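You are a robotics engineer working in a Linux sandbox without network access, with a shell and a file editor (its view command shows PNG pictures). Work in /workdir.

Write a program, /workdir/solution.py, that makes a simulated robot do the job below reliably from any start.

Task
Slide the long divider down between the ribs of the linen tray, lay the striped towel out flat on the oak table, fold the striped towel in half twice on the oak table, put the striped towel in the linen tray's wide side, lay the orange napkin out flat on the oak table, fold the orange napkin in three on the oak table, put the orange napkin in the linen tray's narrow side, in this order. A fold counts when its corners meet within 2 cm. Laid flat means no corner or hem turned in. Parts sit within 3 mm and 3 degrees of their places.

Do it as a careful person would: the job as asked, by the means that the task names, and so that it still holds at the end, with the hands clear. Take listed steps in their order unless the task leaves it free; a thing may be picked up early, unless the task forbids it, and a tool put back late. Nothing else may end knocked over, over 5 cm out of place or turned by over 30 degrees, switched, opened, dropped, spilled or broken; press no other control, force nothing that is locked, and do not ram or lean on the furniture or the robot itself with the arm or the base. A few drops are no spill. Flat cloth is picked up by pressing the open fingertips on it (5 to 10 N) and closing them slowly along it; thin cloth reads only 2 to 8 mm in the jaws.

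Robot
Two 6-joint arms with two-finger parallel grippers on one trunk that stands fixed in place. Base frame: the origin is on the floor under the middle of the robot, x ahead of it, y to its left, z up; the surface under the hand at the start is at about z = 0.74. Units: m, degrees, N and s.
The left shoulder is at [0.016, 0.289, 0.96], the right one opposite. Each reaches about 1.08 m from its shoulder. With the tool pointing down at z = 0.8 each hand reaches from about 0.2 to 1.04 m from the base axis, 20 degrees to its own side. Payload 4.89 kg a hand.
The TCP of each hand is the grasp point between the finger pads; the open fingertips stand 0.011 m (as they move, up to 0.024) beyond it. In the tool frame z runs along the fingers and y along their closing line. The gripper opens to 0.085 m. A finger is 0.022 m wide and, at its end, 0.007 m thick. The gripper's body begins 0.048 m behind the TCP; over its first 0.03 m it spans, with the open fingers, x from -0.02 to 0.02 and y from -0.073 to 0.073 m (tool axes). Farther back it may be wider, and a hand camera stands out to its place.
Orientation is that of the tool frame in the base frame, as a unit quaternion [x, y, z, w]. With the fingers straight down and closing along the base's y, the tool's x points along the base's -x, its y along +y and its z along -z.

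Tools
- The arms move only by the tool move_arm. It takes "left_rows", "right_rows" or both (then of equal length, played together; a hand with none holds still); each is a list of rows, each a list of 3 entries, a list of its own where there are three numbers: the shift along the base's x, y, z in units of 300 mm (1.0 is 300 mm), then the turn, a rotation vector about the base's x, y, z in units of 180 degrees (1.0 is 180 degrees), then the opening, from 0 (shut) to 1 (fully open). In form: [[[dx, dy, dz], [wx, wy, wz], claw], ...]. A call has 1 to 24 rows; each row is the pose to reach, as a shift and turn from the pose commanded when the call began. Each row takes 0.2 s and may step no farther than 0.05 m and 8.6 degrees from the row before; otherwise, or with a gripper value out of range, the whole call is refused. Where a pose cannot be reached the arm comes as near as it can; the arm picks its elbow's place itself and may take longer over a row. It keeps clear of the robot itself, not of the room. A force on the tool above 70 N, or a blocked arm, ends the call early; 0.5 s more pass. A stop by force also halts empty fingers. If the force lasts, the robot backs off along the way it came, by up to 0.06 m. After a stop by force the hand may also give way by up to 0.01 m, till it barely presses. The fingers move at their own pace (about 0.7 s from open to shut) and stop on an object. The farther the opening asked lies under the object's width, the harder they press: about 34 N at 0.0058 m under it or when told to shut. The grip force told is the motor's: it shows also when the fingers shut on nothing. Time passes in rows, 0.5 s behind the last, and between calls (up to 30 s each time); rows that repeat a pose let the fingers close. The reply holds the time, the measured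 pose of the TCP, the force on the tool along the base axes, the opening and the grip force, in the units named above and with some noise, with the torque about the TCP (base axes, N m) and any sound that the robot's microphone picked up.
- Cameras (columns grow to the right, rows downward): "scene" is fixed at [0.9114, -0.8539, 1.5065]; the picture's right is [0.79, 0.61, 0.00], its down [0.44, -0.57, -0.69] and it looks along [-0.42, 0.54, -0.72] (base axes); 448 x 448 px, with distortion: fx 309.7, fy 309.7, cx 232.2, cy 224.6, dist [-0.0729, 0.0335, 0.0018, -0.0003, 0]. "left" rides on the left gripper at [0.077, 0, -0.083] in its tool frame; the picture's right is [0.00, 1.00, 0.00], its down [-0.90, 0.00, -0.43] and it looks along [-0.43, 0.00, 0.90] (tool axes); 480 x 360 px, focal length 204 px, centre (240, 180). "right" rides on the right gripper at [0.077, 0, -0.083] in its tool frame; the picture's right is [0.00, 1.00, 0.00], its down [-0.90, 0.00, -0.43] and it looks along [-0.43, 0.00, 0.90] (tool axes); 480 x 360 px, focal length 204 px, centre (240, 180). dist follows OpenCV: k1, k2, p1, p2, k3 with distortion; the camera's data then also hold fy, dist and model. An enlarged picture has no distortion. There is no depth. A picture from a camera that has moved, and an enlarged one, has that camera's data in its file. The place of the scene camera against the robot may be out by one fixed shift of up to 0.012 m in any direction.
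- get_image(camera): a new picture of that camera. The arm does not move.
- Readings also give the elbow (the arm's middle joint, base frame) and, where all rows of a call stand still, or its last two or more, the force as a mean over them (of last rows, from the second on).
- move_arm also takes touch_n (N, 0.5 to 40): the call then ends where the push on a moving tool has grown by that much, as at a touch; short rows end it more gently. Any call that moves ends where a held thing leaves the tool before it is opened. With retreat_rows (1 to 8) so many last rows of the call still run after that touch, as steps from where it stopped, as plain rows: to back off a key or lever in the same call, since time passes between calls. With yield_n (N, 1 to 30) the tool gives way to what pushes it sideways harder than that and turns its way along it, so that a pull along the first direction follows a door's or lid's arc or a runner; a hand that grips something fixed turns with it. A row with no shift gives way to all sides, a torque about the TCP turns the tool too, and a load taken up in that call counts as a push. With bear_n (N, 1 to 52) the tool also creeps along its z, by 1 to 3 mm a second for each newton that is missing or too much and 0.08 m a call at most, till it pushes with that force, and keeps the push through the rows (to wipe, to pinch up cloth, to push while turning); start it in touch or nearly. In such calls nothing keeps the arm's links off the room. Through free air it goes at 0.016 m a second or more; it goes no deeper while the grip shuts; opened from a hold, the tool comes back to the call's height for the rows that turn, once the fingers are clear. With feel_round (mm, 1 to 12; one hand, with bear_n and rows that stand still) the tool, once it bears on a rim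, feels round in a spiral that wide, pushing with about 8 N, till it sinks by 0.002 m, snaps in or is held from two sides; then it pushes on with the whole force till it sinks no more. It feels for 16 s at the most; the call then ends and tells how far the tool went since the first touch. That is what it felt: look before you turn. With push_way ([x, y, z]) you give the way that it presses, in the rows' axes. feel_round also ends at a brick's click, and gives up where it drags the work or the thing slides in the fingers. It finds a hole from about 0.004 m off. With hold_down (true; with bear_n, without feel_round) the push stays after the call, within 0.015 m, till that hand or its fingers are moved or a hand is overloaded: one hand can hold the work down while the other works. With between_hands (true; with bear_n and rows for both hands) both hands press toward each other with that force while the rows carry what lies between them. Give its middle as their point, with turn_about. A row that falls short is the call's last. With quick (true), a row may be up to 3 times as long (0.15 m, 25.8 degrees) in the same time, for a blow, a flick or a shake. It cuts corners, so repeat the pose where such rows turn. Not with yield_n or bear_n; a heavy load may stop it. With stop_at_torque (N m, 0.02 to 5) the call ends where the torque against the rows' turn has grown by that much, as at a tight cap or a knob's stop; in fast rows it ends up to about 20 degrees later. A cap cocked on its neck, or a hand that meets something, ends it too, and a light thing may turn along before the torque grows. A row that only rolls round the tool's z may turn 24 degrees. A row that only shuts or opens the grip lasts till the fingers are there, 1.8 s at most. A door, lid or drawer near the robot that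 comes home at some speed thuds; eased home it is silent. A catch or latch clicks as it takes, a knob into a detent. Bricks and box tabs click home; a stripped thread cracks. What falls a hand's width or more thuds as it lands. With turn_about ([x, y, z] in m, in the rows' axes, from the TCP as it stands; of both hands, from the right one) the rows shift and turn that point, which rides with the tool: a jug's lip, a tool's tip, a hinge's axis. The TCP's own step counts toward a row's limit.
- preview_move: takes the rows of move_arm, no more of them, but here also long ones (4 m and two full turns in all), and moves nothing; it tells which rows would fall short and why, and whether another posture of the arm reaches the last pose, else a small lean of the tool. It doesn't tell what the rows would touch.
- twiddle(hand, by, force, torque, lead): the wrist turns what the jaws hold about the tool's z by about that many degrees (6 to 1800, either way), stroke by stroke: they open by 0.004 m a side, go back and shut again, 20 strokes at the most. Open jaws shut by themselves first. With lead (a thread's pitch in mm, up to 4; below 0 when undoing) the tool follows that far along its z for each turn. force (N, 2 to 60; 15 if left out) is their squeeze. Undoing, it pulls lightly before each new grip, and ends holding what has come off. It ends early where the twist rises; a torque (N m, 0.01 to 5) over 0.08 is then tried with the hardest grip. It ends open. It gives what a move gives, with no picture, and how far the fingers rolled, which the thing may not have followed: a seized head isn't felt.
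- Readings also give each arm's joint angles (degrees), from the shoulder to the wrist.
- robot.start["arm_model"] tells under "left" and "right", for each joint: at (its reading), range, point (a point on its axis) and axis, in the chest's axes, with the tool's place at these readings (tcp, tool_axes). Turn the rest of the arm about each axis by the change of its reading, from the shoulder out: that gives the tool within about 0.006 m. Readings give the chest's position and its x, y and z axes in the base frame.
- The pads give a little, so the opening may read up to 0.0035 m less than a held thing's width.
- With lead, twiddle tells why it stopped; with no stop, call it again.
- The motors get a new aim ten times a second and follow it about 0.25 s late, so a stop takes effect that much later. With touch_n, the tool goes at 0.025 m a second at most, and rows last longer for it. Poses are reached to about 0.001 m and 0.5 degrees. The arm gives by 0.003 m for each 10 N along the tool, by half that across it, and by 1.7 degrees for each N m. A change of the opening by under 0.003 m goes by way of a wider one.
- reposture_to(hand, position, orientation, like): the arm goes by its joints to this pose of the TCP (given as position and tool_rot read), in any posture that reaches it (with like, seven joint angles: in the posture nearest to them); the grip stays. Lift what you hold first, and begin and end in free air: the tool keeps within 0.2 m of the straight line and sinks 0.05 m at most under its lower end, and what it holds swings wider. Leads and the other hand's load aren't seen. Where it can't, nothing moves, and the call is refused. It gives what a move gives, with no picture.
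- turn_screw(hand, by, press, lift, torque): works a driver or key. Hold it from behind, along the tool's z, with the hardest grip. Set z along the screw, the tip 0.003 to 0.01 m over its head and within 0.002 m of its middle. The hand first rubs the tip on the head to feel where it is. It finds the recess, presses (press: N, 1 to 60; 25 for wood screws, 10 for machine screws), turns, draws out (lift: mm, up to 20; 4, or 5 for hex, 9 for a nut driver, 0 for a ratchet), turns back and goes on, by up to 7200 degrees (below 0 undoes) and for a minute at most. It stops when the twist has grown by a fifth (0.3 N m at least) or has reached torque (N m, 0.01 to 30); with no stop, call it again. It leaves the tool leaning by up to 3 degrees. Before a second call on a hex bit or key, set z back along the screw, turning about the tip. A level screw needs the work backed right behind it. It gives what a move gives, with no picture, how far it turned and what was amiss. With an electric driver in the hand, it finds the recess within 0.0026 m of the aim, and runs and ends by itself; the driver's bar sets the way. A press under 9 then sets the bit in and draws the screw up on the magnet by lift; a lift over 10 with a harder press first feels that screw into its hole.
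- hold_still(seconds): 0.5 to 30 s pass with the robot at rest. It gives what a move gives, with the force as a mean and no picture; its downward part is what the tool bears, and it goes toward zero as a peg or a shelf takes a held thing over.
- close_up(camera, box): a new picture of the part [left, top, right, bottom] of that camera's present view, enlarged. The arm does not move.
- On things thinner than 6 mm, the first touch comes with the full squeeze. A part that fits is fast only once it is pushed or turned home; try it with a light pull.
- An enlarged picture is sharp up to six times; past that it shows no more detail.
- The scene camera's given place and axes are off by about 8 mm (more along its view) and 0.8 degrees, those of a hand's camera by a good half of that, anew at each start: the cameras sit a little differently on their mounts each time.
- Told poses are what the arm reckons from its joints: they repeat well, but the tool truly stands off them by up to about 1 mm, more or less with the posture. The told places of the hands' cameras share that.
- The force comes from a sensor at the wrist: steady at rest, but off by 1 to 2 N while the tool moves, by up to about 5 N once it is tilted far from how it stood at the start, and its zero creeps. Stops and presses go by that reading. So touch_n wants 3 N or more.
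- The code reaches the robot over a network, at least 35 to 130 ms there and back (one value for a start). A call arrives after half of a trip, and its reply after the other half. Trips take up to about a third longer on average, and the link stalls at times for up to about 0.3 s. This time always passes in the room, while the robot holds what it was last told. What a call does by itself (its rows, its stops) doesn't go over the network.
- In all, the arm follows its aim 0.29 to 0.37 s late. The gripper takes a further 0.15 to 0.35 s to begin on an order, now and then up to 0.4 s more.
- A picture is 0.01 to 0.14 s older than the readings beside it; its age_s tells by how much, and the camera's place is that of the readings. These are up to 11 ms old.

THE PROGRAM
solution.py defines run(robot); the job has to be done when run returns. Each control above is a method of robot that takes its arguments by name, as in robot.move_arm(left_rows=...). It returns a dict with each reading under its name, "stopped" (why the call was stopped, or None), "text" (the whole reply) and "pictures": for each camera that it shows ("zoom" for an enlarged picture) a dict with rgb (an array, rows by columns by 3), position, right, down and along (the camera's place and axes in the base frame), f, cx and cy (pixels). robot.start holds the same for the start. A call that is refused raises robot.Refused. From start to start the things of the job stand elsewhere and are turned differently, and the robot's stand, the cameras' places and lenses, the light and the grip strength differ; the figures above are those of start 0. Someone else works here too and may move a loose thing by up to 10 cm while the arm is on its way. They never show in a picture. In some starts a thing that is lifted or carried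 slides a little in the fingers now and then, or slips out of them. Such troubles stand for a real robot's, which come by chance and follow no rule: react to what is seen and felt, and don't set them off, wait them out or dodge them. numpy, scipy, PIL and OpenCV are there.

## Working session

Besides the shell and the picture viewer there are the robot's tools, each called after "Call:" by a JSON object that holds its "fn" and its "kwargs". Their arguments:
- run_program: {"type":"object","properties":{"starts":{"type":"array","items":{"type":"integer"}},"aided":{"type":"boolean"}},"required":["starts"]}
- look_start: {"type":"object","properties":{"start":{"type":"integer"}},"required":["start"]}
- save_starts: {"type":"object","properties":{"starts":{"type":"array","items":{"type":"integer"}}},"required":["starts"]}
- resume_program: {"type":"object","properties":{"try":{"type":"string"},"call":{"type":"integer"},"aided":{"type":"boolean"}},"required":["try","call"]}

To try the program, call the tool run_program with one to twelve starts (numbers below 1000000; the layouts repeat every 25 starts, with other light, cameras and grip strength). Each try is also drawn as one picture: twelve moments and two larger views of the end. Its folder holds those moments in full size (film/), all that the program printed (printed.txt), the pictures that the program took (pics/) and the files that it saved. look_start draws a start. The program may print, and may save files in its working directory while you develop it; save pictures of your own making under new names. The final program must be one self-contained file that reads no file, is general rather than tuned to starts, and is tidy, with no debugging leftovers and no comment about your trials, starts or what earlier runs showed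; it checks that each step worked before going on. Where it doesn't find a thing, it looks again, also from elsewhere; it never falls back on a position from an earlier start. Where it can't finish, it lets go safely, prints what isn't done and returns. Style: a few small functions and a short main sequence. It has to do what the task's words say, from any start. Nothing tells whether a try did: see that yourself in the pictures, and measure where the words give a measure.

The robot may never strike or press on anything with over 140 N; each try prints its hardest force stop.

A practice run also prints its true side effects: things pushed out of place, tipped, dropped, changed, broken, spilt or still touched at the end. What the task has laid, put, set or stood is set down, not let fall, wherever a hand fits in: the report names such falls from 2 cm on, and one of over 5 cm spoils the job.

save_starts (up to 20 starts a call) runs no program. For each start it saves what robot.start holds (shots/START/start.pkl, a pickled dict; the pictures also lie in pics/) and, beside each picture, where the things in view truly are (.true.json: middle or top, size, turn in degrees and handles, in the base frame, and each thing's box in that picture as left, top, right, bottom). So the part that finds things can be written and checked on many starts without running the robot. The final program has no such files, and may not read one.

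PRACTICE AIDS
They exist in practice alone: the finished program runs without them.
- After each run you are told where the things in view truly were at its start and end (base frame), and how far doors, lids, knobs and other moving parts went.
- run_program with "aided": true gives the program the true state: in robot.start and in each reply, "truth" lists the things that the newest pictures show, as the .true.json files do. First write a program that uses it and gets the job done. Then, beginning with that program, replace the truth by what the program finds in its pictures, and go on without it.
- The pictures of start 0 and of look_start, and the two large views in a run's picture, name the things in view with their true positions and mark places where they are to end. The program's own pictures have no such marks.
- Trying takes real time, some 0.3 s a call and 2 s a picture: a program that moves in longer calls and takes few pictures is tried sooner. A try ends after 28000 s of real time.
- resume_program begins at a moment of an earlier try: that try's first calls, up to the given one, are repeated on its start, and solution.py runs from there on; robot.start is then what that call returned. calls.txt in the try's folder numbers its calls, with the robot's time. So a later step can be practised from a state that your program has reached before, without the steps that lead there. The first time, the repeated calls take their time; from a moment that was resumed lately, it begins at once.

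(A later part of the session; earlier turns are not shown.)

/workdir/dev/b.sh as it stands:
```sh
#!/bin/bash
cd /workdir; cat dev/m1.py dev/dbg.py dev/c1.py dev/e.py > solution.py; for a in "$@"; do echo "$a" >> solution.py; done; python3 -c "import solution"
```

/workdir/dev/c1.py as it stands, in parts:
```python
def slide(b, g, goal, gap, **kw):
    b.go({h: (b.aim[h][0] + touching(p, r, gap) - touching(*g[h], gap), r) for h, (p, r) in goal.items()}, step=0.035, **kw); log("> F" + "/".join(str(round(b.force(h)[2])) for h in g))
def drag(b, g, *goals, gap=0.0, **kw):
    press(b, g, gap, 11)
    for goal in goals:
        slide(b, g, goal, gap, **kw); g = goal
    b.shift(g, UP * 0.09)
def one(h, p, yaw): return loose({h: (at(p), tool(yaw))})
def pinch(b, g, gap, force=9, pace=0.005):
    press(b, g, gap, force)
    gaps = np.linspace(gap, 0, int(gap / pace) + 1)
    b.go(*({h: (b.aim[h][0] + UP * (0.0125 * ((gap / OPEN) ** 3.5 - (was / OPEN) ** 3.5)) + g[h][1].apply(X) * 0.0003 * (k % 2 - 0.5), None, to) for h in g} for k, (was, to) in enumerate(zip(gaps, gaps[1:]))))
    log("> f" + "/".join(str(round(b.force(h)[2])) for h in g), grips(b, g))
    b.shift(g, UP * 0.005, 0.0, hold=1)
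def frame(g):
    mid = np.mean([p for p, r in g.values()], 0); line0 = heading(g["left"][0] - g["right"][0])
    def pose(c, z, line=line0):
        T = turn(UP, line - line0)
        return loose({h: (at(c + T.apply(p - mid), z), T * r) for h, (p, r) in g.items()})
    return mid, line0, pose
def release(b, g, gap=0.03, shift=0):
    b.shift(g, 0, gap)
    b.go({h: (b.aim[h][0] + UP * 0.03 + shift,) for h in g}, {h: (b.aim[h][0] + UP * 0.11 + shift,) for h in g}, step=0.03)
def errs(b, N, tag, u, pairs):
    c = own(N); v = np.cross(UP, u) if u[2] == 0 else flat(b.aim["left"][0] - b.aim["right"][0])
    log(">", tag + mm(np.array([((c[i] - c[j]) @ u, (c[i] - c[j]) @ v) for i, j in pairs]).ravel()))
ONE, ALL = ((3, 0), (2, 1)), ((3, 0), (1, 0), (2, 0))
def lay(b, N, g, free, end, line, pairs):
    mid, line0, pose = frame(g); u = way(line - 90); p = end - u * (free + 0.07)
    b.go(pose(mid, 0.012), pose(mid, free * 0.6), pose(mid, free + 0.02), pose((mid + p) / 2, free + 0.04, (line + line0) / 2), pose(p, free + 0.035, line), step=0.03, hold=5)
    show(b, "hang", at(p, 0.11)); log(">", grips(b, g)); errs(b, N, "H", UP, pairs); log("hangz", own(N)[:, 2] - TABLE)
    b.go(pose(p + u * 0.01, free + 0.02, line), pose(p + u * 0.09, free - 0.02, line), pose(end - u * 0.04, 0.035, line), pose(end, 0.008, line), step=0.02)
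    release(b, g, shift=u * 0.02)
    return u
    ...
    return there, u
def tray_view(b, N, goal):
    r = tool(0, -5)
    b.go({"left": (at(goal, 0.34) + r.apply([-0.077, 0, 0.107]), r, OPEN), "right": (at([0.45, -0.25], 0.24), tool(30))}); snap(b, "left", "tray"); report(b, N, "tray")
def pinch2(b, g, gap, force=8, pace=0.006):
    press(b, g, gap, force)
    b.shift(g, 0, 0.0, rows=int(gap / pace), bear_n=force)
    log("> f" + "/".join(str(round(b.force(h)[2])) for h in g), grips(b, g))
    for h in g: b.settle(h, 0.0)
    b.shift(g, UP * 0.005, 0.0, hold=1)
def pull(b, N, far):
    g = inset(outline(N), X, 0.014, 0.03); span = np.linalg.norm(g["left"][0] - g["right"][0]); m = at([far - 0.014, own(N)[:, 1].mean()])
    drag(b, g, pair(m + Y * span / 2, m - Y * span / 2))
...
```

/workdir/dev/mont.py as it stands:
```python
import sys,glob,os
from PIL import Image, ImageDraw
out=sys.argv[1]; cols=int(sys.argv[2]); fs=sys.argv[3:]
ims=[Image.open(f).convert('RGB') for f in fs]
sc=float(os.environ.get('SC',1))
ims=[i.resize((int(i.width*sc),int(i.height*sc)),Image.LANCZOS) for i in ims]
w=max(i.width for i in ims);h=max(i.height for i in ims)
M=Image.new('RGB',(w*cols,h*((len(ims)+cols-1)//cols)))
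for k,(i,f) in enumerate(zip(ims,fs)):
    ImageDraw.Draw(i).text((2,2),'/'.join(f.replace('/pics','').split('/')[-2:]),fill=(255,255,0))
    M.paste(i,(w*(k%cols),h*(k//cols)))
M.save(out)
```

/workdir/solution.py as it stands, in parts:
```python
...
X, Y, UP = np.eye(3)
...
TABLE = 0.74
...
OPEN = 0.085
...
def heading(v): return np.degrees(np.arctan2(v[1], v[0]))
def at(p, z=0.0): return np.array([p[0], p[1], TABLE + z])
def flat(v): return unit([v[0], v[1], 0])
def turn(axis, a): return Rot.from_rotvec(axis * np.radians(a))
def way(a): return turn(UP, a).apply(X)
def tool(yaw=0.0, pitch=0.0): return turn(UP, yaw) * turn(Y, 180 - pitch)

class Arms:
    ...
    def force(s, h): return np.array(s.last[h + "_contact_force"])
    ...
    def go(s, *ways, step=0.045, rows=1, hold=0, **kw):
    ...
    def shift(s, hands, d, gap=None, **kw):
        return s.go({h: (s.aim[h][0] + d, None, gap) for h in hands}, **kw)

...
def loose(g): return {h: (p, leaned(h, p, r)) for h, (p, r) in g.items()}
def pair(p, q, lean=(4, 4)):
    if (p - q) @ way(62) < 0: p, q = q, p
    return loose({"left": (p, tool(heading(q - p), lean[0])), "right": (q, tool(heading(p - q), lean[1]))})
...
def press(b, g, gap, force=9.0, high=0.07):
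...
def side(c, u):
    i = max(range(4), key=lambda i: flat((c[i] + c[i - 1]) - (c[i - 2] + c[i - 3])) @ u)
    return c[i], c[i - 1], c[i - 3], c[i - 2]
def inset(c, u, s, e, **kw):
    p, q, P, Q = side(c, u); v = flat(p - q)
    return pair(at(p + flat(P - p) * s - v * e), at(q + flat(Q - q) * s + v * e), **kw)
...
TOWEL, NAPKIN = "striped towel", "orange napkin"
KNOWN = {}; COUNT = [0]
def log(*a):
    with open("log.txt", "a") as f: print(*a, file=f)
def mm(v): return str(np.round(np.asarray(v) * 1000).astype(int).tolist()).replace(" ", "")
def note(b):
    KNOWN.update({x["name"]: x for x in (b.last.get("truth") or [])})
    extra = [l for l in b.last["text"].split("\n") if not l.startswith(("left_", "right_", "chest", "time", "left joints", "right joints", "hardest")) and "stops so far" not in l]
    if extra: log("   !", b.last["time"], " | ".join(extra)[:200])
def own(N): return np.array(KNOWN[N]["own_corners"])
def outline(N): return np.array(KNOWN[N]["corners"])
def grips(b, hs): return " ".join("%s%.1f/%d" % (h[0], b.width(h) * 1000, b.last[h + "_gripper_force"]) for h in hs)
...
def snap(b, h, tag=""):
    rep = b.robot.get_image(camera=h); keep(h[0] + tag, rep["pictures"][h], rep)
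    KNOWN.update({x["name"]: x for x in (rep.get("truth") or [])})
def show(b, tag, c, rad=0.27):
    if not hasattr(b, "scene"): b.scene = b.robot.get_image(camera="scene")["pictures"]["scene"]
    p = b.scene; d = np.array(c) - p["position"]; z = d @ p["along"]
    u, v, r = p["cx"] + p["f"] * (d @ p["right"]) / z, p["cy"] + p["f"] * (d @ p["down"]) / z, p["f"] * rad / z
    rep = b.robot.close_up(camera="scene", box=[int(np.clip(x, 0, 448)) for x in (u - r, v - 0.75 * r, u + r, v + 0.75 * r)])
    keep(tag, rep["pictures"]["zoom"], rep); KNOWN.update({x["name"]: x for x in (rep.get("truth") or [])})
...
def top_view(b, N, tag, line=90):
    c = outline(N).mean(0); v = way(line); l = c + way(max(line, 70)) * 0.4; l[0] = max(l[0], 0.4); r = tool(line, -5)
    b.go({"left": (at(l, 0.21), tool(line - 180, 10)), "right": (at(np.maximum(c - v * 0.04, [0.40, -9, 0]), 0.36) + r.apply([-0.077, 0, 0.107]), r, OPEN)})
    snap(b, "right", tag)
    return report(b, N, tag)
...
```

View /tmp/a.png

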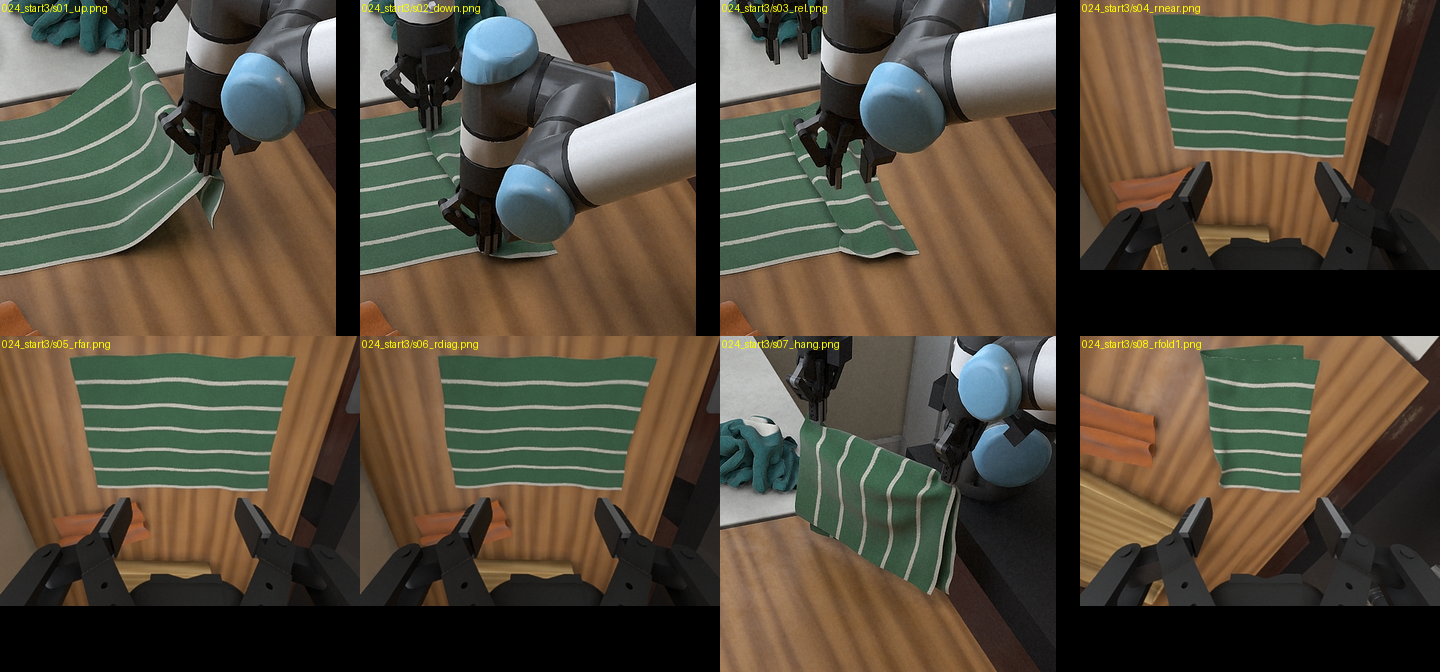

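```bash
cd /workdir; grep -h "!" runs/024_start3/log.txt runs/023_start{11,16,23}/log.txt | grep force | cut -c1-220; grep "## rel\|## far\|## diag" runs/024_start3/log.txt | cut -c1-220; grep "## over" runs/023_start{11,16,23}/log.txt | cut -c1-240; cat runs/024_start3/printed.txt | head
```

```text
   ! 90.5 stopped in row 3 (right hand): the force on the tool passed its limit at 70 N (the readings are from after the stop); the commanded pose is now the measured one
   ! 93.2 stopped in row 3 (right hand): the force on the tool passed its limit at 70 N (the readings are from after the stop); the commanded pose is now the measured one
   ! 96.1 stopped in row 3 (right hand): the force on the tool passed its limit at 70 N (the readings are from after the stop); the commanded pose is now the measured one
   ! 125.0 stopped in row 3 (right hand): the force on the tool passed its limit at 70 N (the readings are from after the stop); the commanded pose is now the measured one
   ! 127.7 stopped in row 3 (right hand): the force on the tool passed its limit at 70 N (the readings are from after the stop); the commanded pose is now the measured one
   ! 39.1 stopped in row 3 (right hand): the force on the tool passed its limit at 70 N (the readings are from after the stop); the commanded pose is now the measured one
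   ! 41.6 stopped in row 4 (right hand): the force on the tool passed its limit at 70 N (the readings are from after the stop); the commanded pose is now the measured one
   ! 40.3 stopped in row 4 (right hand): the force on the tool passed its limit at 70 N (the readings are from after the stop); the commanded pose is now the measured one
   ! 42.7 stopped in row 3 (right hand): the force on the tool passed its limit at 70 N (the readings are from after the stop); the commanded pose is now the measured one
   ! 45.2 stopped in row 2 (right hand): the force on the tool passed its limit at 70 N (the readings are from after the stop); the commanded pose is now the measured one
   ! 41.0 stopped in row 4 (right hand): the force on the tool passed its limit at 70 N (the readings are from after the stop); the commanded pose is now the measured one
## rel t 84.9 open 0.66 top 0.763 sides [288,289,277,290] own [[444,-131,741],[438,-420,741],[712,-463,741],[729,-173,741]] outline [[438,-420],[712,-463],[729,-173],[444,-131]]
## far t 115.5 open 1.0 top 0.743 sides [449,297,450,289] own [[339,-153,741],[340,-450,741],[790,-451,741],[788,-162,741]] outline [[339,-153],[340,-450],[790,-451],[788,-162]]
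## diag t 133.3 open 0.96 top 0.745 sides [440,292,435,293] own [[360,-151,741],[344,-443,741],[779,-448,741],[800,-156,741]] outline [[360,-151],[344,-443],[779,-448],[800,-156]]
runs/023_start11/log.txt:## over t 28.9 open 0.69 top 0.759 sides [238,280,265,287] own [[222,-112,741],[213,-392,741],[478,-397,741],[460,-111,741]] outline [[166,-109],[179,-401],[478,-397],[460,-111]]
runs/023_start16/log.txt:## over t 30.2 open 0.65 top 0.77 sides [220,279,255,287] own [[214,-211,745],[213,-490,741],[468,-479,741],[433,-194,741]] outline [[173,-210],[172,-496],[468,-479],[433,-194]]
runs/023_start23/log.txt:## over t 31.9 open 0.68 top 0.757 sides [234,278,273,288] own [[220,-113,741],[200,-390,741],[473,-394,741],[454,-107,741]] outline [[166,-110],[166,-395],[473,-394],[454,-107]]
```

```bash
cd /workdir; grep -h "## fold[12] " runs/023_start{2,4,6,9,13}/log.txt | cut -c1-50; cat dev/e10.py | grep -n -A12 "def bite" | cut -c1-220; grep -n -A12 "def bite" dev/cloth3.py | cut -c1-220; SC=1 python3 dev/mont.py /tmp/a.png 3 runs/023_start4/s0[5-9]*.png runs/023_start4/s10*.png
```

```text
## fold1 t 72.9 open 0.53 top 0.756 sides [15,297,
## fold2 t 105.2 open 0.33 top 0.785 sides [97,41,
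## fold1 t 75.6 open 0.53 top 0.758 sides [16,294,
## fold2 t 105.1 open 0.27 top 0.777 sides [17,31,
## fold1 t 77.9 open 0.53 top 0.766 sides [18,293,
## fold2 t 105.5 open 0.28 top 0.781 sides [41,33,
## fold1 t 80.6 open 0.52 top 0.764 sides [13,294,
## fold2 t 108.2 open 0.38 top 0.789 sides [145,43
## fold1 t 78.9 open 0.53 top 0.758 sides [19,292,
## fold2 t 111.4 open 0.28 top 0.775 sides [126,50
```

View /tmp/a.png

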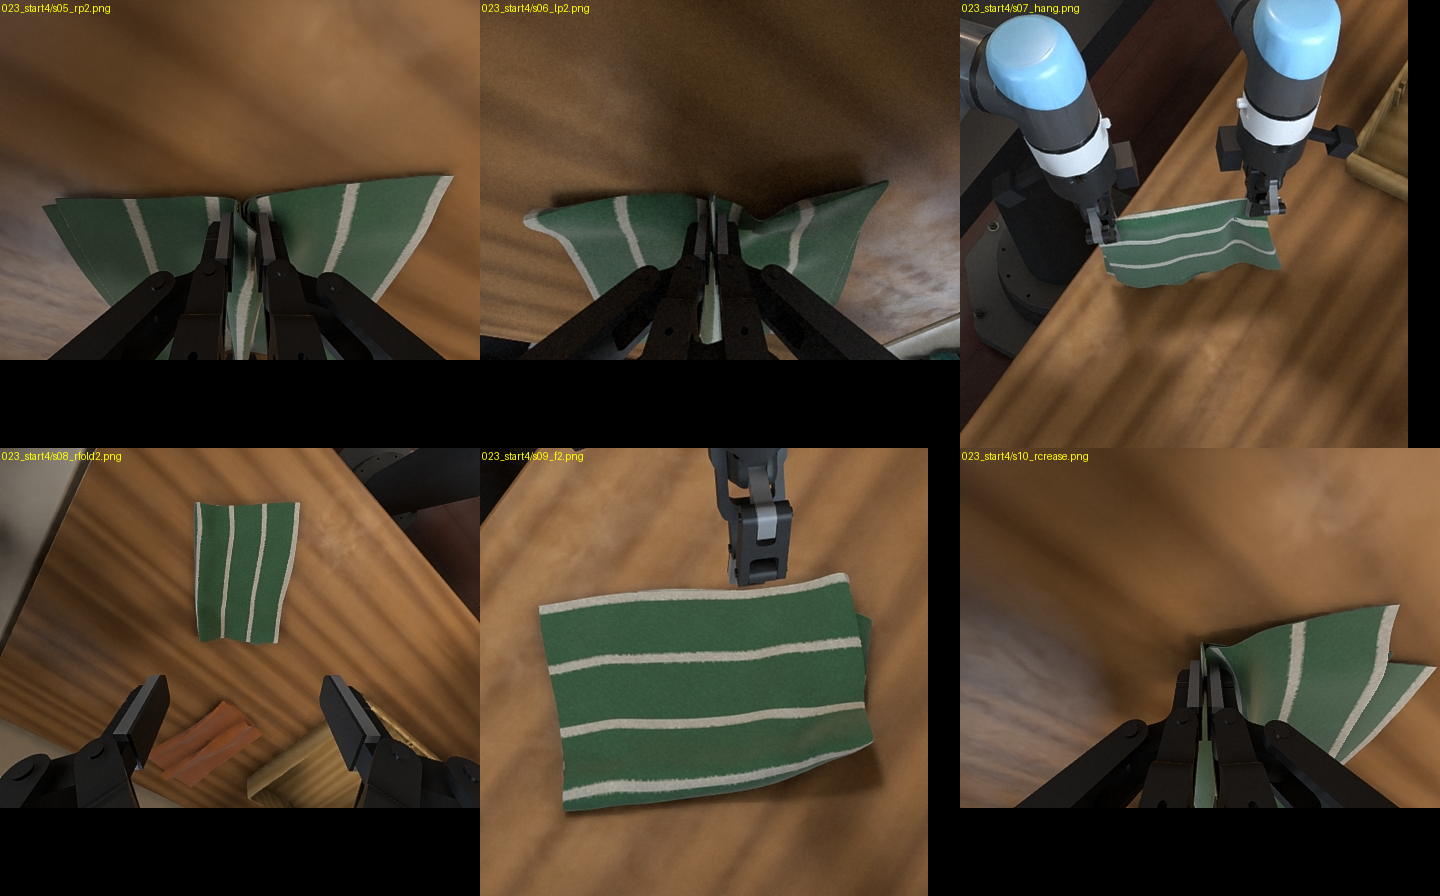

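```bash
cd /workdir; python3 - <<'E'
s=open('dev/c1.py').read()
s=s[:s.index('def pull(')]
a=s.index('def pinch(b'); b=s.index('def frame(')
s=s[:a]+s[b:]
s=s.replace('def pinch2','def pinch').replace('def drag(b, g, *goals, gap=0.0, **kw):\n    press(b, g, gap, 11)','def drag(b, g, *goals, gap=0.012, **kw):\n    press(b, g, gap, 8)')
a=s.index('def frame('); b=s.index('def release(')
s=s[:a]+'''def frame(g):
    mid = np.mean([p for p, r in g.values()], 0); line0 = heading(g["left"][0] - g["right"][0]); span = np.linalg.norm(g["left"][0] - g["right"][0])
    def pose(c, z, line=line0, roll=0, lean=(6, 6)):
        v = way(line); R = turn(v, roll)
        return loose({"left": (at(c + v * span / 2, z), R * tool(line - 180, lean[0])), "right": (at(c - v * span / 2, z), R * tool(line, lean[1]))})
    return mid, line0, pose
'''+s[b:]
a=s.index('def lay('); b=s.index('def tray_view(')
s=s[:a]+s[b:]
s=s.replace('; log("> F" + "/".join(str(round(b.force(h)[2])) for h in g))','').replace('log("> f" + "/".join(str(round(b.force(h)[2])) for h in g), grips(b, g))','log(">", grips(b, g))')
s+='''def pull(b, N, u, x):
    g = inset(outline(N), u, 0.018, 0.03); span = np.linalg.norm(g["left"][0] - g["right"][0]); m = at([x, own(N)[:, 1].mean()]) - u * 0.018
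    drag(b, g, pair(m + Y * span / 2, m - Y * span / 2))
def untuck(b, N, s=0.065, flap=0.085):
    g = inset(outline(N), -X, s, 0.022); pinch(b, g, 0.04); mid, _, pose = frame(g)
    b.go(pose(mid, 0.012), pose(mid, flap + 0.035), step=0.02, hold=3); log("> z" + mm(own(N)[:2, 2] - TABLE))
    b.go(pose(mid, flap + 0.015), pose(mid + X * 0.05, flap - 0.025), pose(mid + X * 0.095, 0.01), step=0.015)
    release(b, g)
def skew(N):
    c = own(N); v = flat(c[0] + c[3] - c[1] - c[2]); return (c[3] + c[2] - c[0] - c[1]) @ v / 2
def flatten(b, N, L, near):
    for k in range(3):
        untuck(b, N); top_view(b, N, "un")
        for u, x in ((-X, near), (X, near + L + 0.04), (-X, near + 0.005), (X, near + L + 0.06)):
            pull(b, N, u, x); c = top_view(b, N, "p"); s = np.linalg.norm(own(N) - np.roll(own(N), 1, 0), axis=1)
            if c >= 0.98 and min(s[0], s[2]) > L - 0.008: return True
def lay(b, N, g, free, end, line, sign, roll, pairs):
    mid, line0, pose = frame(g); u = way(line - 90) * sign; p = end - u * (free + 0.07); roll *= sign
    b.go(pose(mid, 0.012), pose(mid, free * 0.6), pose(mid, free + 0.02), pose((mid + p) / 2, free + 0.04, (line + line0) / 2), pose(p, free + 0.035, line), step=0.03, hold=5)
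    show(b, "hang", at(p, 0.11)); errs(b, N, "H", UP, pairs)
    b.go(pose(p + u * 0.01, free + 0.02, line), pose(p + u * 0.09, free - 0.02, line, roll / 2), pose(end - u * 0.04, 0.035, line, roll), pose(end, 0.012, line, roll), step=0.02)
    if not roll: release(b, g, shift=u * 0.02 * (sign > 0)); return u
    y = turn(way(line), roll).apply(-u)
    b.shift(g, y * 0.012, 0.03, rows=3); b.shift(g, turn(way(line), roll).apply(UP) * 0.06, step=0.02); b.shift(g, UP * 0.06)
    return u
'''
open('dev/c1.py','w').write(s)
E
cat > dev/e.py <<'E'
KEYS = [0.591, 0.653, 0.662, 0.657, 0.746, 0.608, 0.689, 0.633, 0.619, 0.73, 0.712, 0.593]
def variant(k): return dict(k=k, nap=int(k > 7), gap=[0.076, 0.085][k % 2], roll=[0, 25][k // 2 % 2], bite=[35, 50][k // 4 % 2])
def towel(b, V, tab, t, near):
    N = TOWEL; p, q, P, Q = side(outline(N), X); a = heading(P - Q) % 180 - 90; edge = tab[0] - 0.39
    b.go({"right": (at((P + Q) / 2, 0.15), tool(a))})
    drag(b, one("right", (P + Q) / 2 + way(a) * 0.022, a), one("right", [near + 0.16, tab[1] - 0.43], 0), gap=0.08); top_view(b, N, "towed")
    if not flatten(b, N, 0.447, near): return
    for k in range(4):
        S = skew(N); log("> S%d" % (S * 1000))
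        if abs(S) < 0.0035 or k == 3: break
        c = own(N); p = c[3 if S < 0 else 2]; p = p + flat(c.mean(0) - p) * 0.035
        drag(b, one("right", p, 90), one("right", p + X * (abs(S) / 1.5), 90), hold=2); top_view(b, N, "sq")
    c = own(N); p, q = at(c[0] + c[3]) / 2, at(c[1] + c[2]) / 2; v = flat(p - q)
    g = pair(at(p - v * 0.022), at(q + v * 0.022)); pinch(b, g, 0.04)
    l1 = 122; work = at([max(0.48, edge + 0.2), tab[1] - 0.34])
    u = lay(b, N, g, 0.2, work + way(l1 - 90) * 0.1, l1, 1, 0, ONE)
    top_view(b, N, "fold1", l1); errs(b, N, "E1", u, ONE)
    c = own(N); p, q, _, _ = side(outline(N), u); free = c.mean(0) + u * abs((c[0] + c[1] - c[2] - c[3]) @ u) / 4
    g = pair(at(free + u * 0.022), at((p + q) / 2 - u * 0.028), (8, 4)); pinch(b, g, V["gap"], 10); snap(b, "right", "p2"); snap(b, "left", "p2")
    end = at([0.6, tab[1] - 0.42]); u = lay(b, N, g, 0.11, end, 90, -1, V["roll"], ALL)
    top_view(b, N, "fold2"); errs(b, N, "E2", u, ALL); log("> top%d" % (1000 * (KNOWN[N]["top_z"] - TABLE))); show(b, "f2", end, 0.16)
    if np.ptp(own(N), axis=0).max() > 0.05: return
    g = inset(outline(N), u, 0, 0.025); mid, line, pose = frame(g); u = way(line + 90); roll = -V["bite"]; R = turn(way(line), roll); y, z = R.apply(-u), R.apply(-UP); gap = 0.06
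    def jaw(d, up, gap): return {h: (p + y * (gap / 2 + 0.007) + z * 0.0125 * (gap / OPEN) ** 3.5, r, gap) for h, (p, r) in pose(mid + u * d, up + 0.002, line, roll).items()}
    b.go(jaw(0.03, 0.1, gap), jaw(0.03, 0.02, gap)); snap(b, "right", "b0"); snap(b, "left", "b0")
    b.go(jaw(0.02, 0.001, gap), jaw(-0.016, 0.001, gap), step=0.008); snap(b, "right", "b1"); snap(b, "left", "b1")
    b.go(jaw(-0.018, 0.004, 0.03), jaw(-0.018, 0.006, 0.0), rows=4, hold=3); snap(b, "right", "b2"); snap(b, "left", "b2"); log("> B", grips(b, g))
    w = t["linen tray's wide side"]; yaw = w["yaw"] + 90; goal = at(w["top"]) - way(yaw) * 0.02; u = way(yaw + 90); p = goal - u * 0.13
    b.go(pose(mid, 0.05, line, roll), pose(mid + X * 0.04, 0.12, line, roll / 2), pose(mid + X * 0.04, 0.2, line), *(pose(mid + (p - mid) * s, 0.2, line + (yaw - line) * s, 0, (8, 6 + 10 * s)) for s in np.linspace(0, 1, 7)[1:]), step=0.03); show(b, "carry", at(goal, 0.11)); errs(b, N, "H", UP, ALL)
    b.go(*(pose(goal + u * d, z, yaw, 0, (8, 16)) for d, z in ((-0.12, 0.185), (-0.04, 0.13), (0.04, 0.05), (0.055, 0.02))), step=0.02)
    release(b, g, 0.025); tray_view(b, N, goal); errs(b, N, "E3", u, ALL)
def napkin(b, V, tab, t, near):
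    N = NAPKIN; L = 0.277
    c = own(N); a = heading(c[2] - c[3]) + 90
    b.go({"left": (at([0.45, tab[1] + 0.15], 0.25), tool(-90)), "right": (at(c.mean(0) - X * 0.1, 0.15), tool(a))})
    drag(b, one("right", outline(N).mean(0) - way(a) * 0.015, a), one("right", [near + 0.14, tab[1] - 0.18], 0), gap=0.08); top_view(b, N, "towed")
    pull(b, N, X, near + 0.36); top_view(b, N, "pulled")
    if not flatten(b, N, L, near): return
    p, q, P, Q = side(own(N), X); v = flat(p - q); u = flat(p + q - P - Q); log("> S%d" % (skew(N) * 1000))
    g = pair(at(p + (P - p) / 3 - v * 0.02), at(q + (Q - q) / 3 + v * 0.02)); pinch(b, g, 0.04); mid, _, pose = frame(g); R = L / 3 - 0.01; u = -u
    b.go(pose(mid, 0.012), pose(mid + u * R * 0.4, 0.044), pose(mid + u * R, 0.055), pose(mid + u * R * 1.6, 0.04), pose(mid + u * 2 * R, 0.01), step=0.015)
    release(b, g, shift=u * 0.02); top_view(b, N, "z"); errs(b, N, "Ez", u, ONE)
    w = t["linen tray's narrow side"]; yaw = w["yaw"] + 90; goal = at(w["top"])
    c = own(N); p, q = at((c[0] + c[3]) / 2), at((c[1] + c[2]) / 2); v = flat(p - q)
    r, r2, d = tool(heading(v) - 180), tool(yaw - 90), way(yaw)
    b.go({"right": (at([0.45, -0.55], 0.26), tool(90))}); r = tool(heading(v) - 90)
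    g = {"left": (p + (q - p) * 4 / 15, r)}; pinch(b, g, V["gap"], 10); snap(b, "left", "end"); m = g["left"][0]
    b.go({"left": (at(m - v * 0.02, 0.12), r)}, {"left": (at(m - v * 0.05, 0.25), r)}, {"left": (at(goal - d * 0.17, 0.25), r2)}, step=0.03, hold=4); show(b, "carry", at(goal, 0.13)); log("> z" + mm(own(N)[:, 2] - TABLE - 0.25))
    b.go(*({"left": (at(goal + d * s, 0.005 + z), r2)} for s, z in ((-0.16, 0.18), (-0.08, 0.14), (0.04, 0.06), (0.075, 0.045), (0.05, 0.028), (0.025, 0.008))), step=0.015)
    release(b, g, 0.04); tray_view(b, N, goal); c = own(N); p = at((c[0] + c[3]) / 2 - d * 0.014, 0.009)
    drag(b, {"left": (p, tool(yaw))}, {"left": (at(goal + d * 0.13, 0.009), tool(yaw))}, gap=0.04); tray_view(b, N, goal); errs(b, N, "E3", way(yaw + 90), ONE)
def run(robot):
    b = Arms(robot); note(b); t = dict(KNOWN); tab = np.array(t["oak table"]["top"])
    V = variant(KEYS.index(t["linen tray"]["centre"][0])); log(V)
    (napkin if V["nap"] else towel)(b, V, tab, t, max(0.3, tab[0] - 0.38))
E
dev/b.sh; python3 -c "
from solution import *
print(turn(way(90),-40).apply(UP), turn(way(90),-40).apply(X))"
```

```text
[-0.6428  0.      0.766 ] [0.766  0.     0.6428]
```

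Call:
{"fn": "run_program", "kwargs": {"starts": [0,1,2,3,4,5,6,9,11,13,16,23], "aided": true}}

```text
start 0: the program ran to its end; ended at 238 s after 140 calls; force stops 0; side effects: none; picture: runs/025_start0/film.png
truly, at the start (base frame, m): linen tray middle [0.591, 0.185, 0.762], turned -92.0 degrees; long divider middle [0.626, 0.418, 0.777], turned 0.0 degrees; striped towel middle [0.74, -0.418, 0.745], its own corners [[0.664, -0.275, 0.741], [0.654, -0.558, 0.741], [0.855, -0.56, 0.741], [0.835, -0.274, 0.741]], 48% lying open; oak table top [0.58, 0.02, 0.74], turned -90.0 degrees; linen tray's wide side top [0.593, 0.256, 0.745], turned -92.0 degrees; orange napkin middle [0.71, -0.145, 0.748], its own corners [[0.571, -0.144, 0.742], [0.812, -0.228, 0.741], [0.861, -0.111, 0.741], [0.604, -0.048, 0.741]], 45% lying open; linen tray's narrow side top [0.589, 0.084, 0.745], turned -92.0 degrees; divider stand middle [0.626, 0.418, 0.755], turned 0.0 degrees
truly, at the end (base frame, m): linen tray middle [0.591, 0.185, 0.762], turned -92.0 degrees; long divider middle [0.626, 0.418, 0.777], turned 0.0 degrees; striped towel middle [0.417, -0.525, 0.747], its own corners [[0.352, -0.332, 0.741], [0.329, -0.604, 0.741], [0.496, -0.699, 0.741], [0.571, -0.452, 0.741]], 48% lying open; oak table top [0.58, 0.02, 0.74], turned -90.0 degrees; linen tray's wide side top [0.593, 0.256, 0.745], turned -92.0 degrees; orange napkin middle [0.71, -0.145, 0.748], its own corners [[0.571, -0.144, 0.742], [0.812, -0.228, 0.741], [0.861, -0.111, 0.741], [0.604, -0.048, 0.741]], 45% lying open; linen tray's narrow side top [0.589, 0.084, 0.745], turned -92.0 degrees; teal t-shirt middle [0.378, -0.755, 0.769], its own corners (two of the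 hem, then the upper outer ends) [[0.434, -0.754, 0.743], [0.392, -0.746, 0.741], [0.283, -0.704, 0.741], [0.408, -0.861, 0.741]], the middle of its top edge [0.336, -0.775, 0.745], 23% lying open; folded yellow t-shirt middle [0.665, -0.755, 0.771], turned -89.0 degrees; folded yellow t-shirt middle [0.675, -0.751, 0.75], turned -91.0 degrees

start 1: the program ran to its end; ended at 202 s after 117 calls; force stops 0; side effects: none; picture: runs/025_start1/film.png
truly, at the start (base frame, m): linen tray middle [0.653, 0.242, 0.762], turned -90.0 degrees; long divider middle [0.711, 0.519, 0.777], turned 11.0 degrees; striped towel middle [0.779, -0.384, 0.745], its own corners [[0.71, -0.237, 0.741], [0.686, -0.52, 0.741], [0.887, -0.532, 0.741], [0.881, -0.245, 0.741]], 48% lying open; oak table top [0.63, 0.07, 0.74], turned -90.0 degrees; linen tray's wide side top [0.653, 0.313, 0.745], turned -90.0 degrees; orange napkin middle [0.841, -0.095, 0.744], its own corners [[0.729, -0.174, 0.741], [0.974, -0.082, 0.741], [0.927, 0.037, 0.741], [0.696, -0.088, 0.741]], 53% lying open; linen tray's narrow side top [0.653, 0.141, 0.745], turned -90.0 degrees; divider stand middle [0.711, 0.519, 0.755], turned 11.0 degrees
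truly, at the end (base frame, m): linen tray middle [0.653, 0.242, 0.762], turned -90.0 degrees; long divider middle [0.711, 0.519, 0.777], turned 11.0 degrees; striped towel middle [0.652, 0.237, 0.767], its own corners [[0.517, 0.255, 0.746], [0.553, 0.228, 0.746], [0.663, 0.1, 0.754], [0.66, 0.105, 0.746]], 27% lying open; oak table top [0.63, 0.07, 0.74], turned -90.0 degrees; linen tray's wide side top [0.653, 0.313, 0.745], turned -90.0 degrees; orange napkin middle [0.842, -0.095, 0.744], its own corners [[0.733, -0.187, 0.743], [0.974, -0.082, 0.741], [0.927, 0.037, 0.741], [0.697, -0.089, 0.741]], 53% lying open; linen tray's narrow side top [0.653, 0.141, 0.745], turned -90.0 degrees; divider stand middle [0.711, 0.519, 0.755], turned 11.0 degrees

start 2: the program ran to its end; ended at 345 s after 200 calls; force stops 0; side effects: none; picture: runs/025_start2/film.png
truly, at the start (base frame, m): linen tray middle [0.662, 0.382, 0.762], turned -88.0 degrees; long divider middle [0.684, 0.641, 0.777], turned 2.0 degrees; striped towel middle [0.83, -0.22, 0.745], its own corners [[0.747, -0.079, 0.741], [0.749, -0.364, 0.741], [0.952, -0.356, 0.741], [0.918, -0.072, 0.741]], 48% lying open; oak table top [0.63, 0.22, 0.74], turned -90.0 degrees; linen tray's wide side top [0.66, 0.453, 0.745], turned -88.0 degrees; orange napkin middle [0.849, 0.046, 0.744], its own corners [[0.712, 0.045, 0.741], [0.965, -0.018, 0.741], [0.994, 0.108, 0.741], [0.734, 0.134, 0.741]], 52% lying open; linen tray's narrow side top [0.665, 0.281, 0.745], turned -88.0 degrees; divider stand middle [0.684, 0.641, 0.755], turned 2.0 degrees
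truly, at the end (base frame, m): linen tray middle [0.662, 0.382, 0.762], turned -88.0 degrees; long divider middle [0.684, 0.641, 0.777], turned 2.0 degrees; striped towel middle [0.661, -0.184, 0.748], its own corners [[0.719, -0.313, 0.741], [0.711, -0.284, 0.746], [0.779, -0.212, 0.741], [0.68, -0.243, 0.741]], 31% lying open; oak table top [0.63, 0.22, 0.74], turned -90.0 degrees; linen tray's wide side top [0.66, 0.453, 0.745], turned -88.0 degrees; orange napkin middle [0.849, 0.046, 0.744], its own corners [[0.712, 0.045, 0.741], [0.965, -0.018, 0.741], [0.994, 0.108, 0.741], [0.734, 0.134, 0.741]], 52% lying open; linen tray's narrow side top [0.665, 0.281, 0.745], turned -88.0 degrees

start 3: the program ran to its end; ended at 282 s after 156 calls; force stops 3, the hardest at 70 N; side effects: none; picture: runs/025_start3/film.png
truly, at the start (base frame, m): linen tray middle [0.657, 0.279, 0.762], turned -91.0 degrees; long divider middle [0.694, 0.562, 0.777], turned 5.0 degrees; striped towel middle [0.84, -0.324, 0.745], its own corners [[0.772, -0.177, 0.741], [0.748, -0.461, 0.741], [0.951, -0.47, 0.741], [0.941, -0.185, 0.741]], 49% lying open; oak table top [0.63, 0.12, 0.74], turned -90.0 degrees; linen tray's wide side top [0.658, 0.35, 0.745], turned -91.0 degrees; orange napkin middle [0.801, -0.022, 0.744], its own corners [[0.676, -0.074, 0.741], [0.933, -0.03, 0.741], [0.906, 0.095, 0.741], [0.658, 0.006, 0.741]], 52% lying open; linen tray's narrow side top [0.655, 0.178, 0.745], turned -91.0 degrees; divider stand middle [0.694, 0.562, 0.755], turned 5.0 degrees
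truly, at the end (base frame, m): linen tray middle [0.657, 0.279, 0.762], turned -91.0 degrees; long divider middle [0.694, 0.562, 0.777], turned 5.0 degrees; striped towel middle [0.707, -0.261, 0.744], its own corners [[0.806, -0.11, 0.742], [0.79, -0.397, 0.743], [0.807, -0.405, 0.741], [0.808, -0.113, 0.741]], 48% lying open; oak table top [0.63, 0.12, 0.74], turned -90.0 degrees; linen tray's wide side top [0.658, 0.35, 0.745], turned -91.0 degrees; orange napkin middle [0.801, -0.022, 0.744], its own corners [[0.676, -0.075, 0.741], [0.933, -0.03, 0.741], [0.906, 0.095, 0.741], [0.658, 0.006, 0.741]], 52% lying open; linen tray's narrow side top [0.655, 0.178, 0.745], turned -91.0 degrees

start 4: the program ran to its end; ended at 272 s after 156 calls; force stops 4, the hardest at 70 N; side effects: none; picture: runs/025_start4/film.png
truly, at the start (base frame, m): linen tray middle [0.746, 0.24, 0.762], turned -91.0 degrees; long divider middle [0.795, 0.512, 0.777], turned 10.0 degrees; striped towel middle [0.93, -0.379, 0.745], its own corners [[0.862, -0.232, 0.741], [0.837, -0.514, 0.741], [1.039, -0.526, 0.741], [1.032, -0.241, 0.741]], 48% lying open; oak table top [0.73, 0.07, 0.74], turned -90.0 degrees; linen tray's wide side top [0.747, 0.311, 0.745], turned -91.0 degrees; orange napkin middle [0.899, -0.093, 0.744], its own corners [[0.763, -0.097, 0.741], [1.018, -0.153, 0.741], [1.043, -0.027, 0.741], [0.78, -0.009, 0.741]], 52% lying open; linen tray's narrow side top [0.745, 0.139, 0.745], turned -91.0 degrees
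truly, at the end (base frame, m): linen tray middle [0.746, 0.24, 0.762], turned -91.0 degrees; long divider middle [0.795, 0.512, 0.777], turned 10.0 degrees; striped towel middle [0.737, -0.409, 0.748], its own corners [[0.608, -0.252, 0.746], [0.732, -0.506, 0.762], [0.856, -0.576, 0.741], [0.855, -0.284, 0.741]], 43% lying open; oak table top [0.73, 0.07, 0.74], turned -90.0 degrees; linen tray's wide side top [0.747, 0.311, 0.745], turned -91.0 degrees; orange napkin middle [0.899, -0.093, 0.744], its own corners [[0.763, -0.097, 0.741], [1.018, -0.153, 0.741], [1.043, -0.027, 0.741], [0.78, -0.009, 0.741]], 52% lying open; linen tray's narrow side top [0.745, 0.139, 0.745], turned -91.0 degrees; folded yellow t-shirt middle [0.815, -0.705, 0.771], turned -89.0 degrees; folded yellow t-shirt middle [0.825, -0.701, 0.75], turned -91.0 degrees

start 5: the program ran to its end; ended at 281 s after 160 calls; force stops 6, the hardest at 70 N; side effects: none; picture: runs/025_start5/film.png
truly, at the start (base frame, m): linen tray middle [0.619, 0.294, 0.762], turned -88.0 degrees; long divider middle [0.621, 0.555, 0.777], turned 7.0 degrees; striped towel middle [0.739, -0.323, 0.745], its own corners [[0.673, -0.175, 0.741], [0.64, -0.459, 0.741], [0.848, -0.472, 0.741], [0.842, -0.186, 0.741]], 49% lying open; oak table top [0.58, 0.12, 0.74], turned -90.0 degrees; linen tray's wide side top [0.617, 0.365, 0.745], turned -88.0 degrees; orange napkin middle [0.796, -0.032, 0.744], its own corners [[0.66, -0.022, 0.741], [0.907, -0.104, 0.741], [0.946, 0.018, 0.741], [0.688, 0.065, 0.741]], 52% lying open; linen tray's narrow side top [0.623, 0.193, 0.745], turned -88.0 degrees; divider stand middle [0.621, 0.555, 0.755], turned 7.0 degrees
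truly, at the end (base frame, m): linen tray middle [0.619, 0.294, 0.762], turned -88.0 degrees; long divider middle [0.621, 0.555, 0.777], turned 7.0 degrees; striped towel middle [0.74, -0.323, 0.745], its own corners [[0.701, -0.179, 0.741], [0.64, -0.459, 0.741], [0.848, -0.472, 0.741], [0.842, -0.186, 0.741]], 49% lying open; oak table top [0.58, 0.12, 0.74], turned -90.0 degrees; linen tray's wide side top [0.617, 0.365, 0.745], turned -88.0 degrees; orange napkin middle [0.597, -0.005, 0.749], its own corners [[0.595, 0.117, 0.749], [0.572, -0.114, 0.744], [0.576, -0.141, 0.741], [0.577, 0.117, 0.743]], 28% lying open; linen tray's narrow side top [0.623, 0.193, 0.745], turned -88.0 degrees; divider stand middle [0.621, 0.555, 0.755], turned 7.0 degrees

start 6: the program ran to its end; ended at 285 s after 160 calls; force stops 3, the hardest at 79 N; side effects: none; picture: runs/025_start6/film.png
truly, at the start (base frame, m): linen tray middle [0.73, 0.33, 0.762], turned -86.0 degrees; long divider middle [0.768, 0.616, 0.777], turned -11.0 degrees; striped towel middle [0.824, -0.284, 0.745], its own corners [[0.755, -0.138, 0.741], [0.735, -0.422, 0.741], [0.937, -0.428, 0.741], [0.922, -0.143, 0.741]], 49% lying open; oak table top [0.68, 0.17, 0.74], turned -90.0 degrees; linen tray's wide side top [0.725, 0.401, 0.745], turned -86.0 degrees; orange napkin middle [0.839, -0.003, 0.744], its own corners [[0.724, -0.08, 0.741], [0.972, 0.007, 0.741], [0.927, 0.129, 0.741], [0.694, 0.008, 0.741]], 52% lying open; linen tray's narrow side top [0.737, 0.229, 0.745], turned -86.0 degrees
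truly, at the end (base frame, m): linen tray middle [0.803, 0.359, 0.762], turned -74.0 degrees; long divider middle [0.771, 0.629, 0.777], turned -7.0 degrees; striped towel middle [0.824, -0.284, 0.745], its own corners [[0.755, -0.138, 0.741], [0.735, -0.422, 0.741], [0.937, -0.428, 0.741], [0.922, -0.143, 0.741]], 49% lying open; oak table top [0.68, 0.17, 0.74], turned -90.0 degrees; linen tray's wide side top [0.783, 0.427, 0.745], turned -74.0 degrees; orange napkin middle [0.496, -0.015, 0.741], its own corners [[0.636, 0.126, 0.745], [0.636, -0.142, 0.748], [0.395, -0.151, 0.741], [0.394, 0.122, 0.741]], 93% lying open; linen tray's narrow side top [0.83, 0.262, 0.745], turned -74.0 degrees; divider stand middle [0.771, 0.629, 0.755], turned -7.0 degrees

start 9: the program ran to its end; ended at 278 s after 167 calls; force stops 2, the hardest at 70 N; side effects: none; picture: runs/025_start9/film.png
truly, at the start (base frame, m): linen tray middle [0.712, 0.38, 0.762], turned -92.0 degrees; long divider middle [0.732, 0.618, 0.777], turned 0.0 degrees; striped towel middle [0.886, -0.227, 0.745], its own corners [[0.815, -0.082, 0.741], [0.799, -0.368, 0.741], [1.001, -0.37, 0.741], [0.983, -0.084, 0.741]], 49% lying open; oak table top [0.68, 0.22, 0.74], turned -90.0 degrees; linen tray's wide side top [0.715, 0.451, 0.745], turned -92.0 degrees; orange napkin middle [0.83, 0.066, 0.747], its own corners [[0.714, -0.011, 0.742], [0.962, 0.057, 0.741], [0.935, 0.179, 0.741], [0.689, 0.085, 0.741]], 46% lying open; linen tray's narrow side top [0.708, 0.279, 0.745], turned -92.0 degrees
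truly, at the end (base frame, m): linen tray middle [0.712, 0.38, 0.762], turned -92.0 degrees; long divider middle [0.732, 0.618, 0.777], turned 0.0 degrees; striped towel middle [0.886, -0.227, 0.745], its own corners [[0.815, -0.082, 0.741], [0.799, -0.368, 0.741], [1.001, -0.37, 0.741], [0.983, -0.084, 0.741]], 49% lying open; oak table top [0.68, 0.22, 0.74], turned -90.0 degrees; linen tray's wide side top [0.715, 0.451, 0.745], turned -92.0 degrees; orange napkin middle [0.552, 0.083, 0.743], its own corners [[0.46, 0.223, 0.741], [0.465, -0.039, 0.741], [0.571, -0.052, 0.742], [0.572, 0.21, 0.764]], 64% lying open; linen tray's narrow side top [0.708, 0.279, 0.745], turned -92.0 degrees; divider stand middle [0.732, 0.618, 0.755], turned 0.0 degrees

start 11: the program ran to its end; ended at 273 s after 167 calls; force stops 2, the hardest at 70 N; side effects: none; picture: runs/025_start11/film.png
truly, at the start (base frame, m): linen tray middle [0.593, 0.337, 0.762], turned -91.0 degrees; long divider middle [0.626, 0.596, 0.777], turned 2.0 degrees; striped towel middle [0.777, -0.282, 0.745], its own corners [[0.708, -0.136, 0.741], [0.687, -0.421, 0.741], [0.89, -0.427, 0.741], [0.875, -0.141, 0.741]], 48% lying open; oak table top [0.58, 0.17, 0.74], turned -90.0 degrees; linen tray's wide side top [0.594, 0.408, 0.745], turned -91.0 degrees; orange napkin middle [0.724, -0.026, 0.744], its own corners [[0.587, -0.043, 0.741], [0.846, -0.077, 0.741], [0.861, 0.052, 0.741], [0.599, 0.048, 0.741]], 52% lying open; linen tray's narrow side top [0.59, 0.236, 0.745], turned -91.0 degrees
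truly, at the end (base frame, m): linen tray middle [0.593, 0.337, 0.762], turned -91.0 degrees; long divider middle [0.626, 0.596, 0.777], turned 2.0 degrees; striped towel middle [0.776, -0.282, 0.745], its own corners [[0.701, -0.136, 0.741], [0.687, -0.421, 0.741], [0.89, -0.427, 0.741], [0.875, -0.141, 0.741]], 48% lying open; oak table top [0.58, 0.17, 0.74], turned -90.0 degrees; linen tray's wide side top [0.594, 0.408, 0.745], turned -91.0 degrees; orange napkin middle [0.575, -0.026, 0.747], its own corners [[0.539, 0.092, 0.741], [0.589, -0.139, 0.741], [0.608, -0.154, 0.741], [0.467, 0.074, 0.741]], 43% lying open; linen tray's narrow side top [0.59, 0.236, 0.745], turned -91.0 degrees; divider stand middle [0.626, 0.596, 0.755], turned 2.0 degrees

start 13: the program ran to its end; ended at 266 s after 156 calls; force stops 0; side effects: none; picture: runs/025_start13/film.png
truly, at the start (base frame, m): linen tray middle [0.689, 0.194, 0.762], turned -90.0 degrees; long divider middle [0.675, 0.433, 0.777], turned 3.0 degrees; striped towel middle [0.827, -0.424, 0.745], its own corners [[0.757, -0.278, 0.741], [0.736, -0.561, 0.741], [0.937, -0.571, 0.741], [0.927, -0.284, 0.741]], 49% lying open; oak table top [0.63, 0.02, 0.74], turned -90.0 degrees; linen tray's wide side top [0.689, 0.265, 0.745], turned -90.0 degrees; orange napkin middle [0.853, -0.177, 0.744], its own corners [[0.72, -0.208, 0.741], [0.981, -0.213, 0.741], [0.981, -0.084, 0.741], [0.721, -0.118, 0.741]], 52% lying open; linen tray's narrow side top [0.688, 0.093, 0.745], turned -90.0 degrees; divider stand middle [0.675, 0.433, 0.755], turned 3.0 degrees
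truly, at the end (base frame, m): linen tray middle [0.689, 0.194, 0.762], turned -90.0 degrees; long divider middle [0.675, 0.433, 0.777], turned 3.0 degrees; striped towel middle [0.471, -0.538, 0.744], its own corners [[0.42, -0.395, 0.745], [0.497, -0.673, 0.755], [0.574, -0.696, 0.741], [0.596, -0.408, 0.741]], 50% lying open; oak table top [0.63, 0.02, 0.74], turned -90.0 degrees; linen tray's wide side top [0.689, 0.265, 0.745], turned -90.0 degrees; orange napkin middle [0.853, -0.177, 0.744], its own corners [[0.72, -0.208, 0.741], [0.981, -0.213, 0.741], [0.981, -0.084, 0.741], [0.721, -0.118, 0.741]], 52% lying open; linen tray's narrow side top [0.688, 0.093, 0.745], turned -90.0 degrees; teal t-shirt middle [0.429, -0.758, 0.769], its own corners (two of the hem, then the upper outer ends) [[0.484, -0.753, 0.743], [0.442, -0.746, 0.741], [0.322, -0.712, 0.741], [0.458, -0.861, 0.741]], the middle of its top edge [0.386, -0.775, 0.744], 24% lying open; folded yellow t-shirt middle [0.715, -0.755, 0.771], turned -89.0 degrees; folded yellow t-shirt middle [0.725, -0.751, 0.75], turned -91.0 degrees

start 16: the program ran to its end; ended at 233 s after 126 calls; force stops 0; side effects: none; picture: runs/025_start16/film.png
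truly, at the start (base frame, m): linen tray middle [0.608, 0.237, 0.762], turned -93.0 degrees; long divider middle [0.651, 0.505, 0.777], turned 7.0 degrees; striped towel middle [0.69, -0.384, 0.745], its own corners [[0.62, -0.238, 0.741], [0.598, -0.521, 0.741], [0.799, -0.53, 0.741], [0.79, -0.244, 0.741]], 48% lying open; oak table top [0.58, 0.07, 0.74], turned -90.0 degrees; linen tray's wide side top [0.611, 0.308, 0.745], turned -93.0 degrees; orange napkin middle [0.72, -0.139, 0.744], its own corners [[0.59, -0.184, 0.741], [0.851, -0.162, 0.741], [0.839, -0.035, 0.741], [0.583, -0.091, 0.741]], 52% lying open; linen tray's narrow side top [0.604, 0.136, 0.745], turned -93.0 degrees; folded yellow t-shirt middle [0.665, -0.704, 0.771], turned -89.0 degrees; folded yellow t-shirt middle [0.675, -0.7, 0.75], turned -91.0 degrees
truly, at the end (base frame, m): linen tray middle [0.608, 0.237, 0.762], turned -93.0 degrees; long divider middle [0.651, 0.505, 0.777], turned 7.0 degrees; striped towel middle [0.64, -0.349, 0.745], its own corners [[0.687, -0.467, 0.741], [0.71, -0.457, 0.741], [0.741, -0.434, 0.744], [0.705, -0.451, 0.741]], 29% lying open; oak table top [0.58, 0.07, 0.74], turned -90.0 degrees; linen tray's wide side top [0.611, 0.308, 0.745], turned -93.0 degrees; orange napkin middle [0.72, -0.138, 0.744], its own corners [[0.589, -0.17, 0.741], [0.851, -0.162, 0.741], [0.839, -0.035, 0.741], [0.583, -0.091, 0.741]], 51% lying open; linen tray's narrow side top [0.604, 0.136, 0.745], turned -93.0 degrees

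start 23: the program ran to its end; ended at 263 s after 153 calls; force stops 0; side effects: none; picture: runs/025_start23/film.png
truly, at the start (base frame, m): linen tray middle [0.633, 0.339, 0.762], turned -91.0 degrees; long divider middle [0.652, 0.614, 0.777], turned 1.0 degrees; striped towel middle [0.736, -0.271, 0.745], its own corners [[0.659, -0.129, 0.741], [0.651, -0.412, 0.741], [0.853, -0.412, 0.741], [0.83, -0.127, 0.741]], 48% lying open; oak table top [0.58, 0.17, 0.74], turned -90.0 degrees; linen tray's wide side top [0.633, 0.41, 0.745], turned -91.0 degrees; orange napkin middle [0.793, -0.007, 0.744], its own corners [[0.672, -0.077, 0.742], [0.926, -0.009, 0.741], [0.893, 0.116, 0.741], [0.649, 0.017, 0.741]], 53% lying open; linen tray's narrow side top [0.631, 0.238, 0.745], turned -91.0 degrees; divider stand middle [0.652, 0.614, 0.755], turned 1.0 degrees
truly, at the end (base frame, m): linen tray middle [0.633, 0.339, 0.762], turned -91.0 degrees; long divider middle [0.652, 0.614, 0.777], turned 1.0 degrees; striped towel middle [0.702, -0.223, 0.744], its own corners [[0.787, -0.081, 0.755], [0.785, -0.353, 0.758], [0.807, -0.365, 0.741], [0.79, -0.087, 0.741]], 49% lying open; oak table top [0.58, 0.17, 0.74], turned -90.0 degrees; linen tray's wide side top [0.633, 0.41, 0.745], turned -91.0 degrees; orange napkin middle [0.807, -0.01, 0.746], its own corners [[0.808, -0.091, 0.745], [0.927, -0.007, 0.741], [0.892, 0.118, 0.741], [0.663, -0.025, 0.741]], 46% lying open; linen tray's narrow side top [0.631, 0.238, 0.745], turned -91.0 degrees
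```

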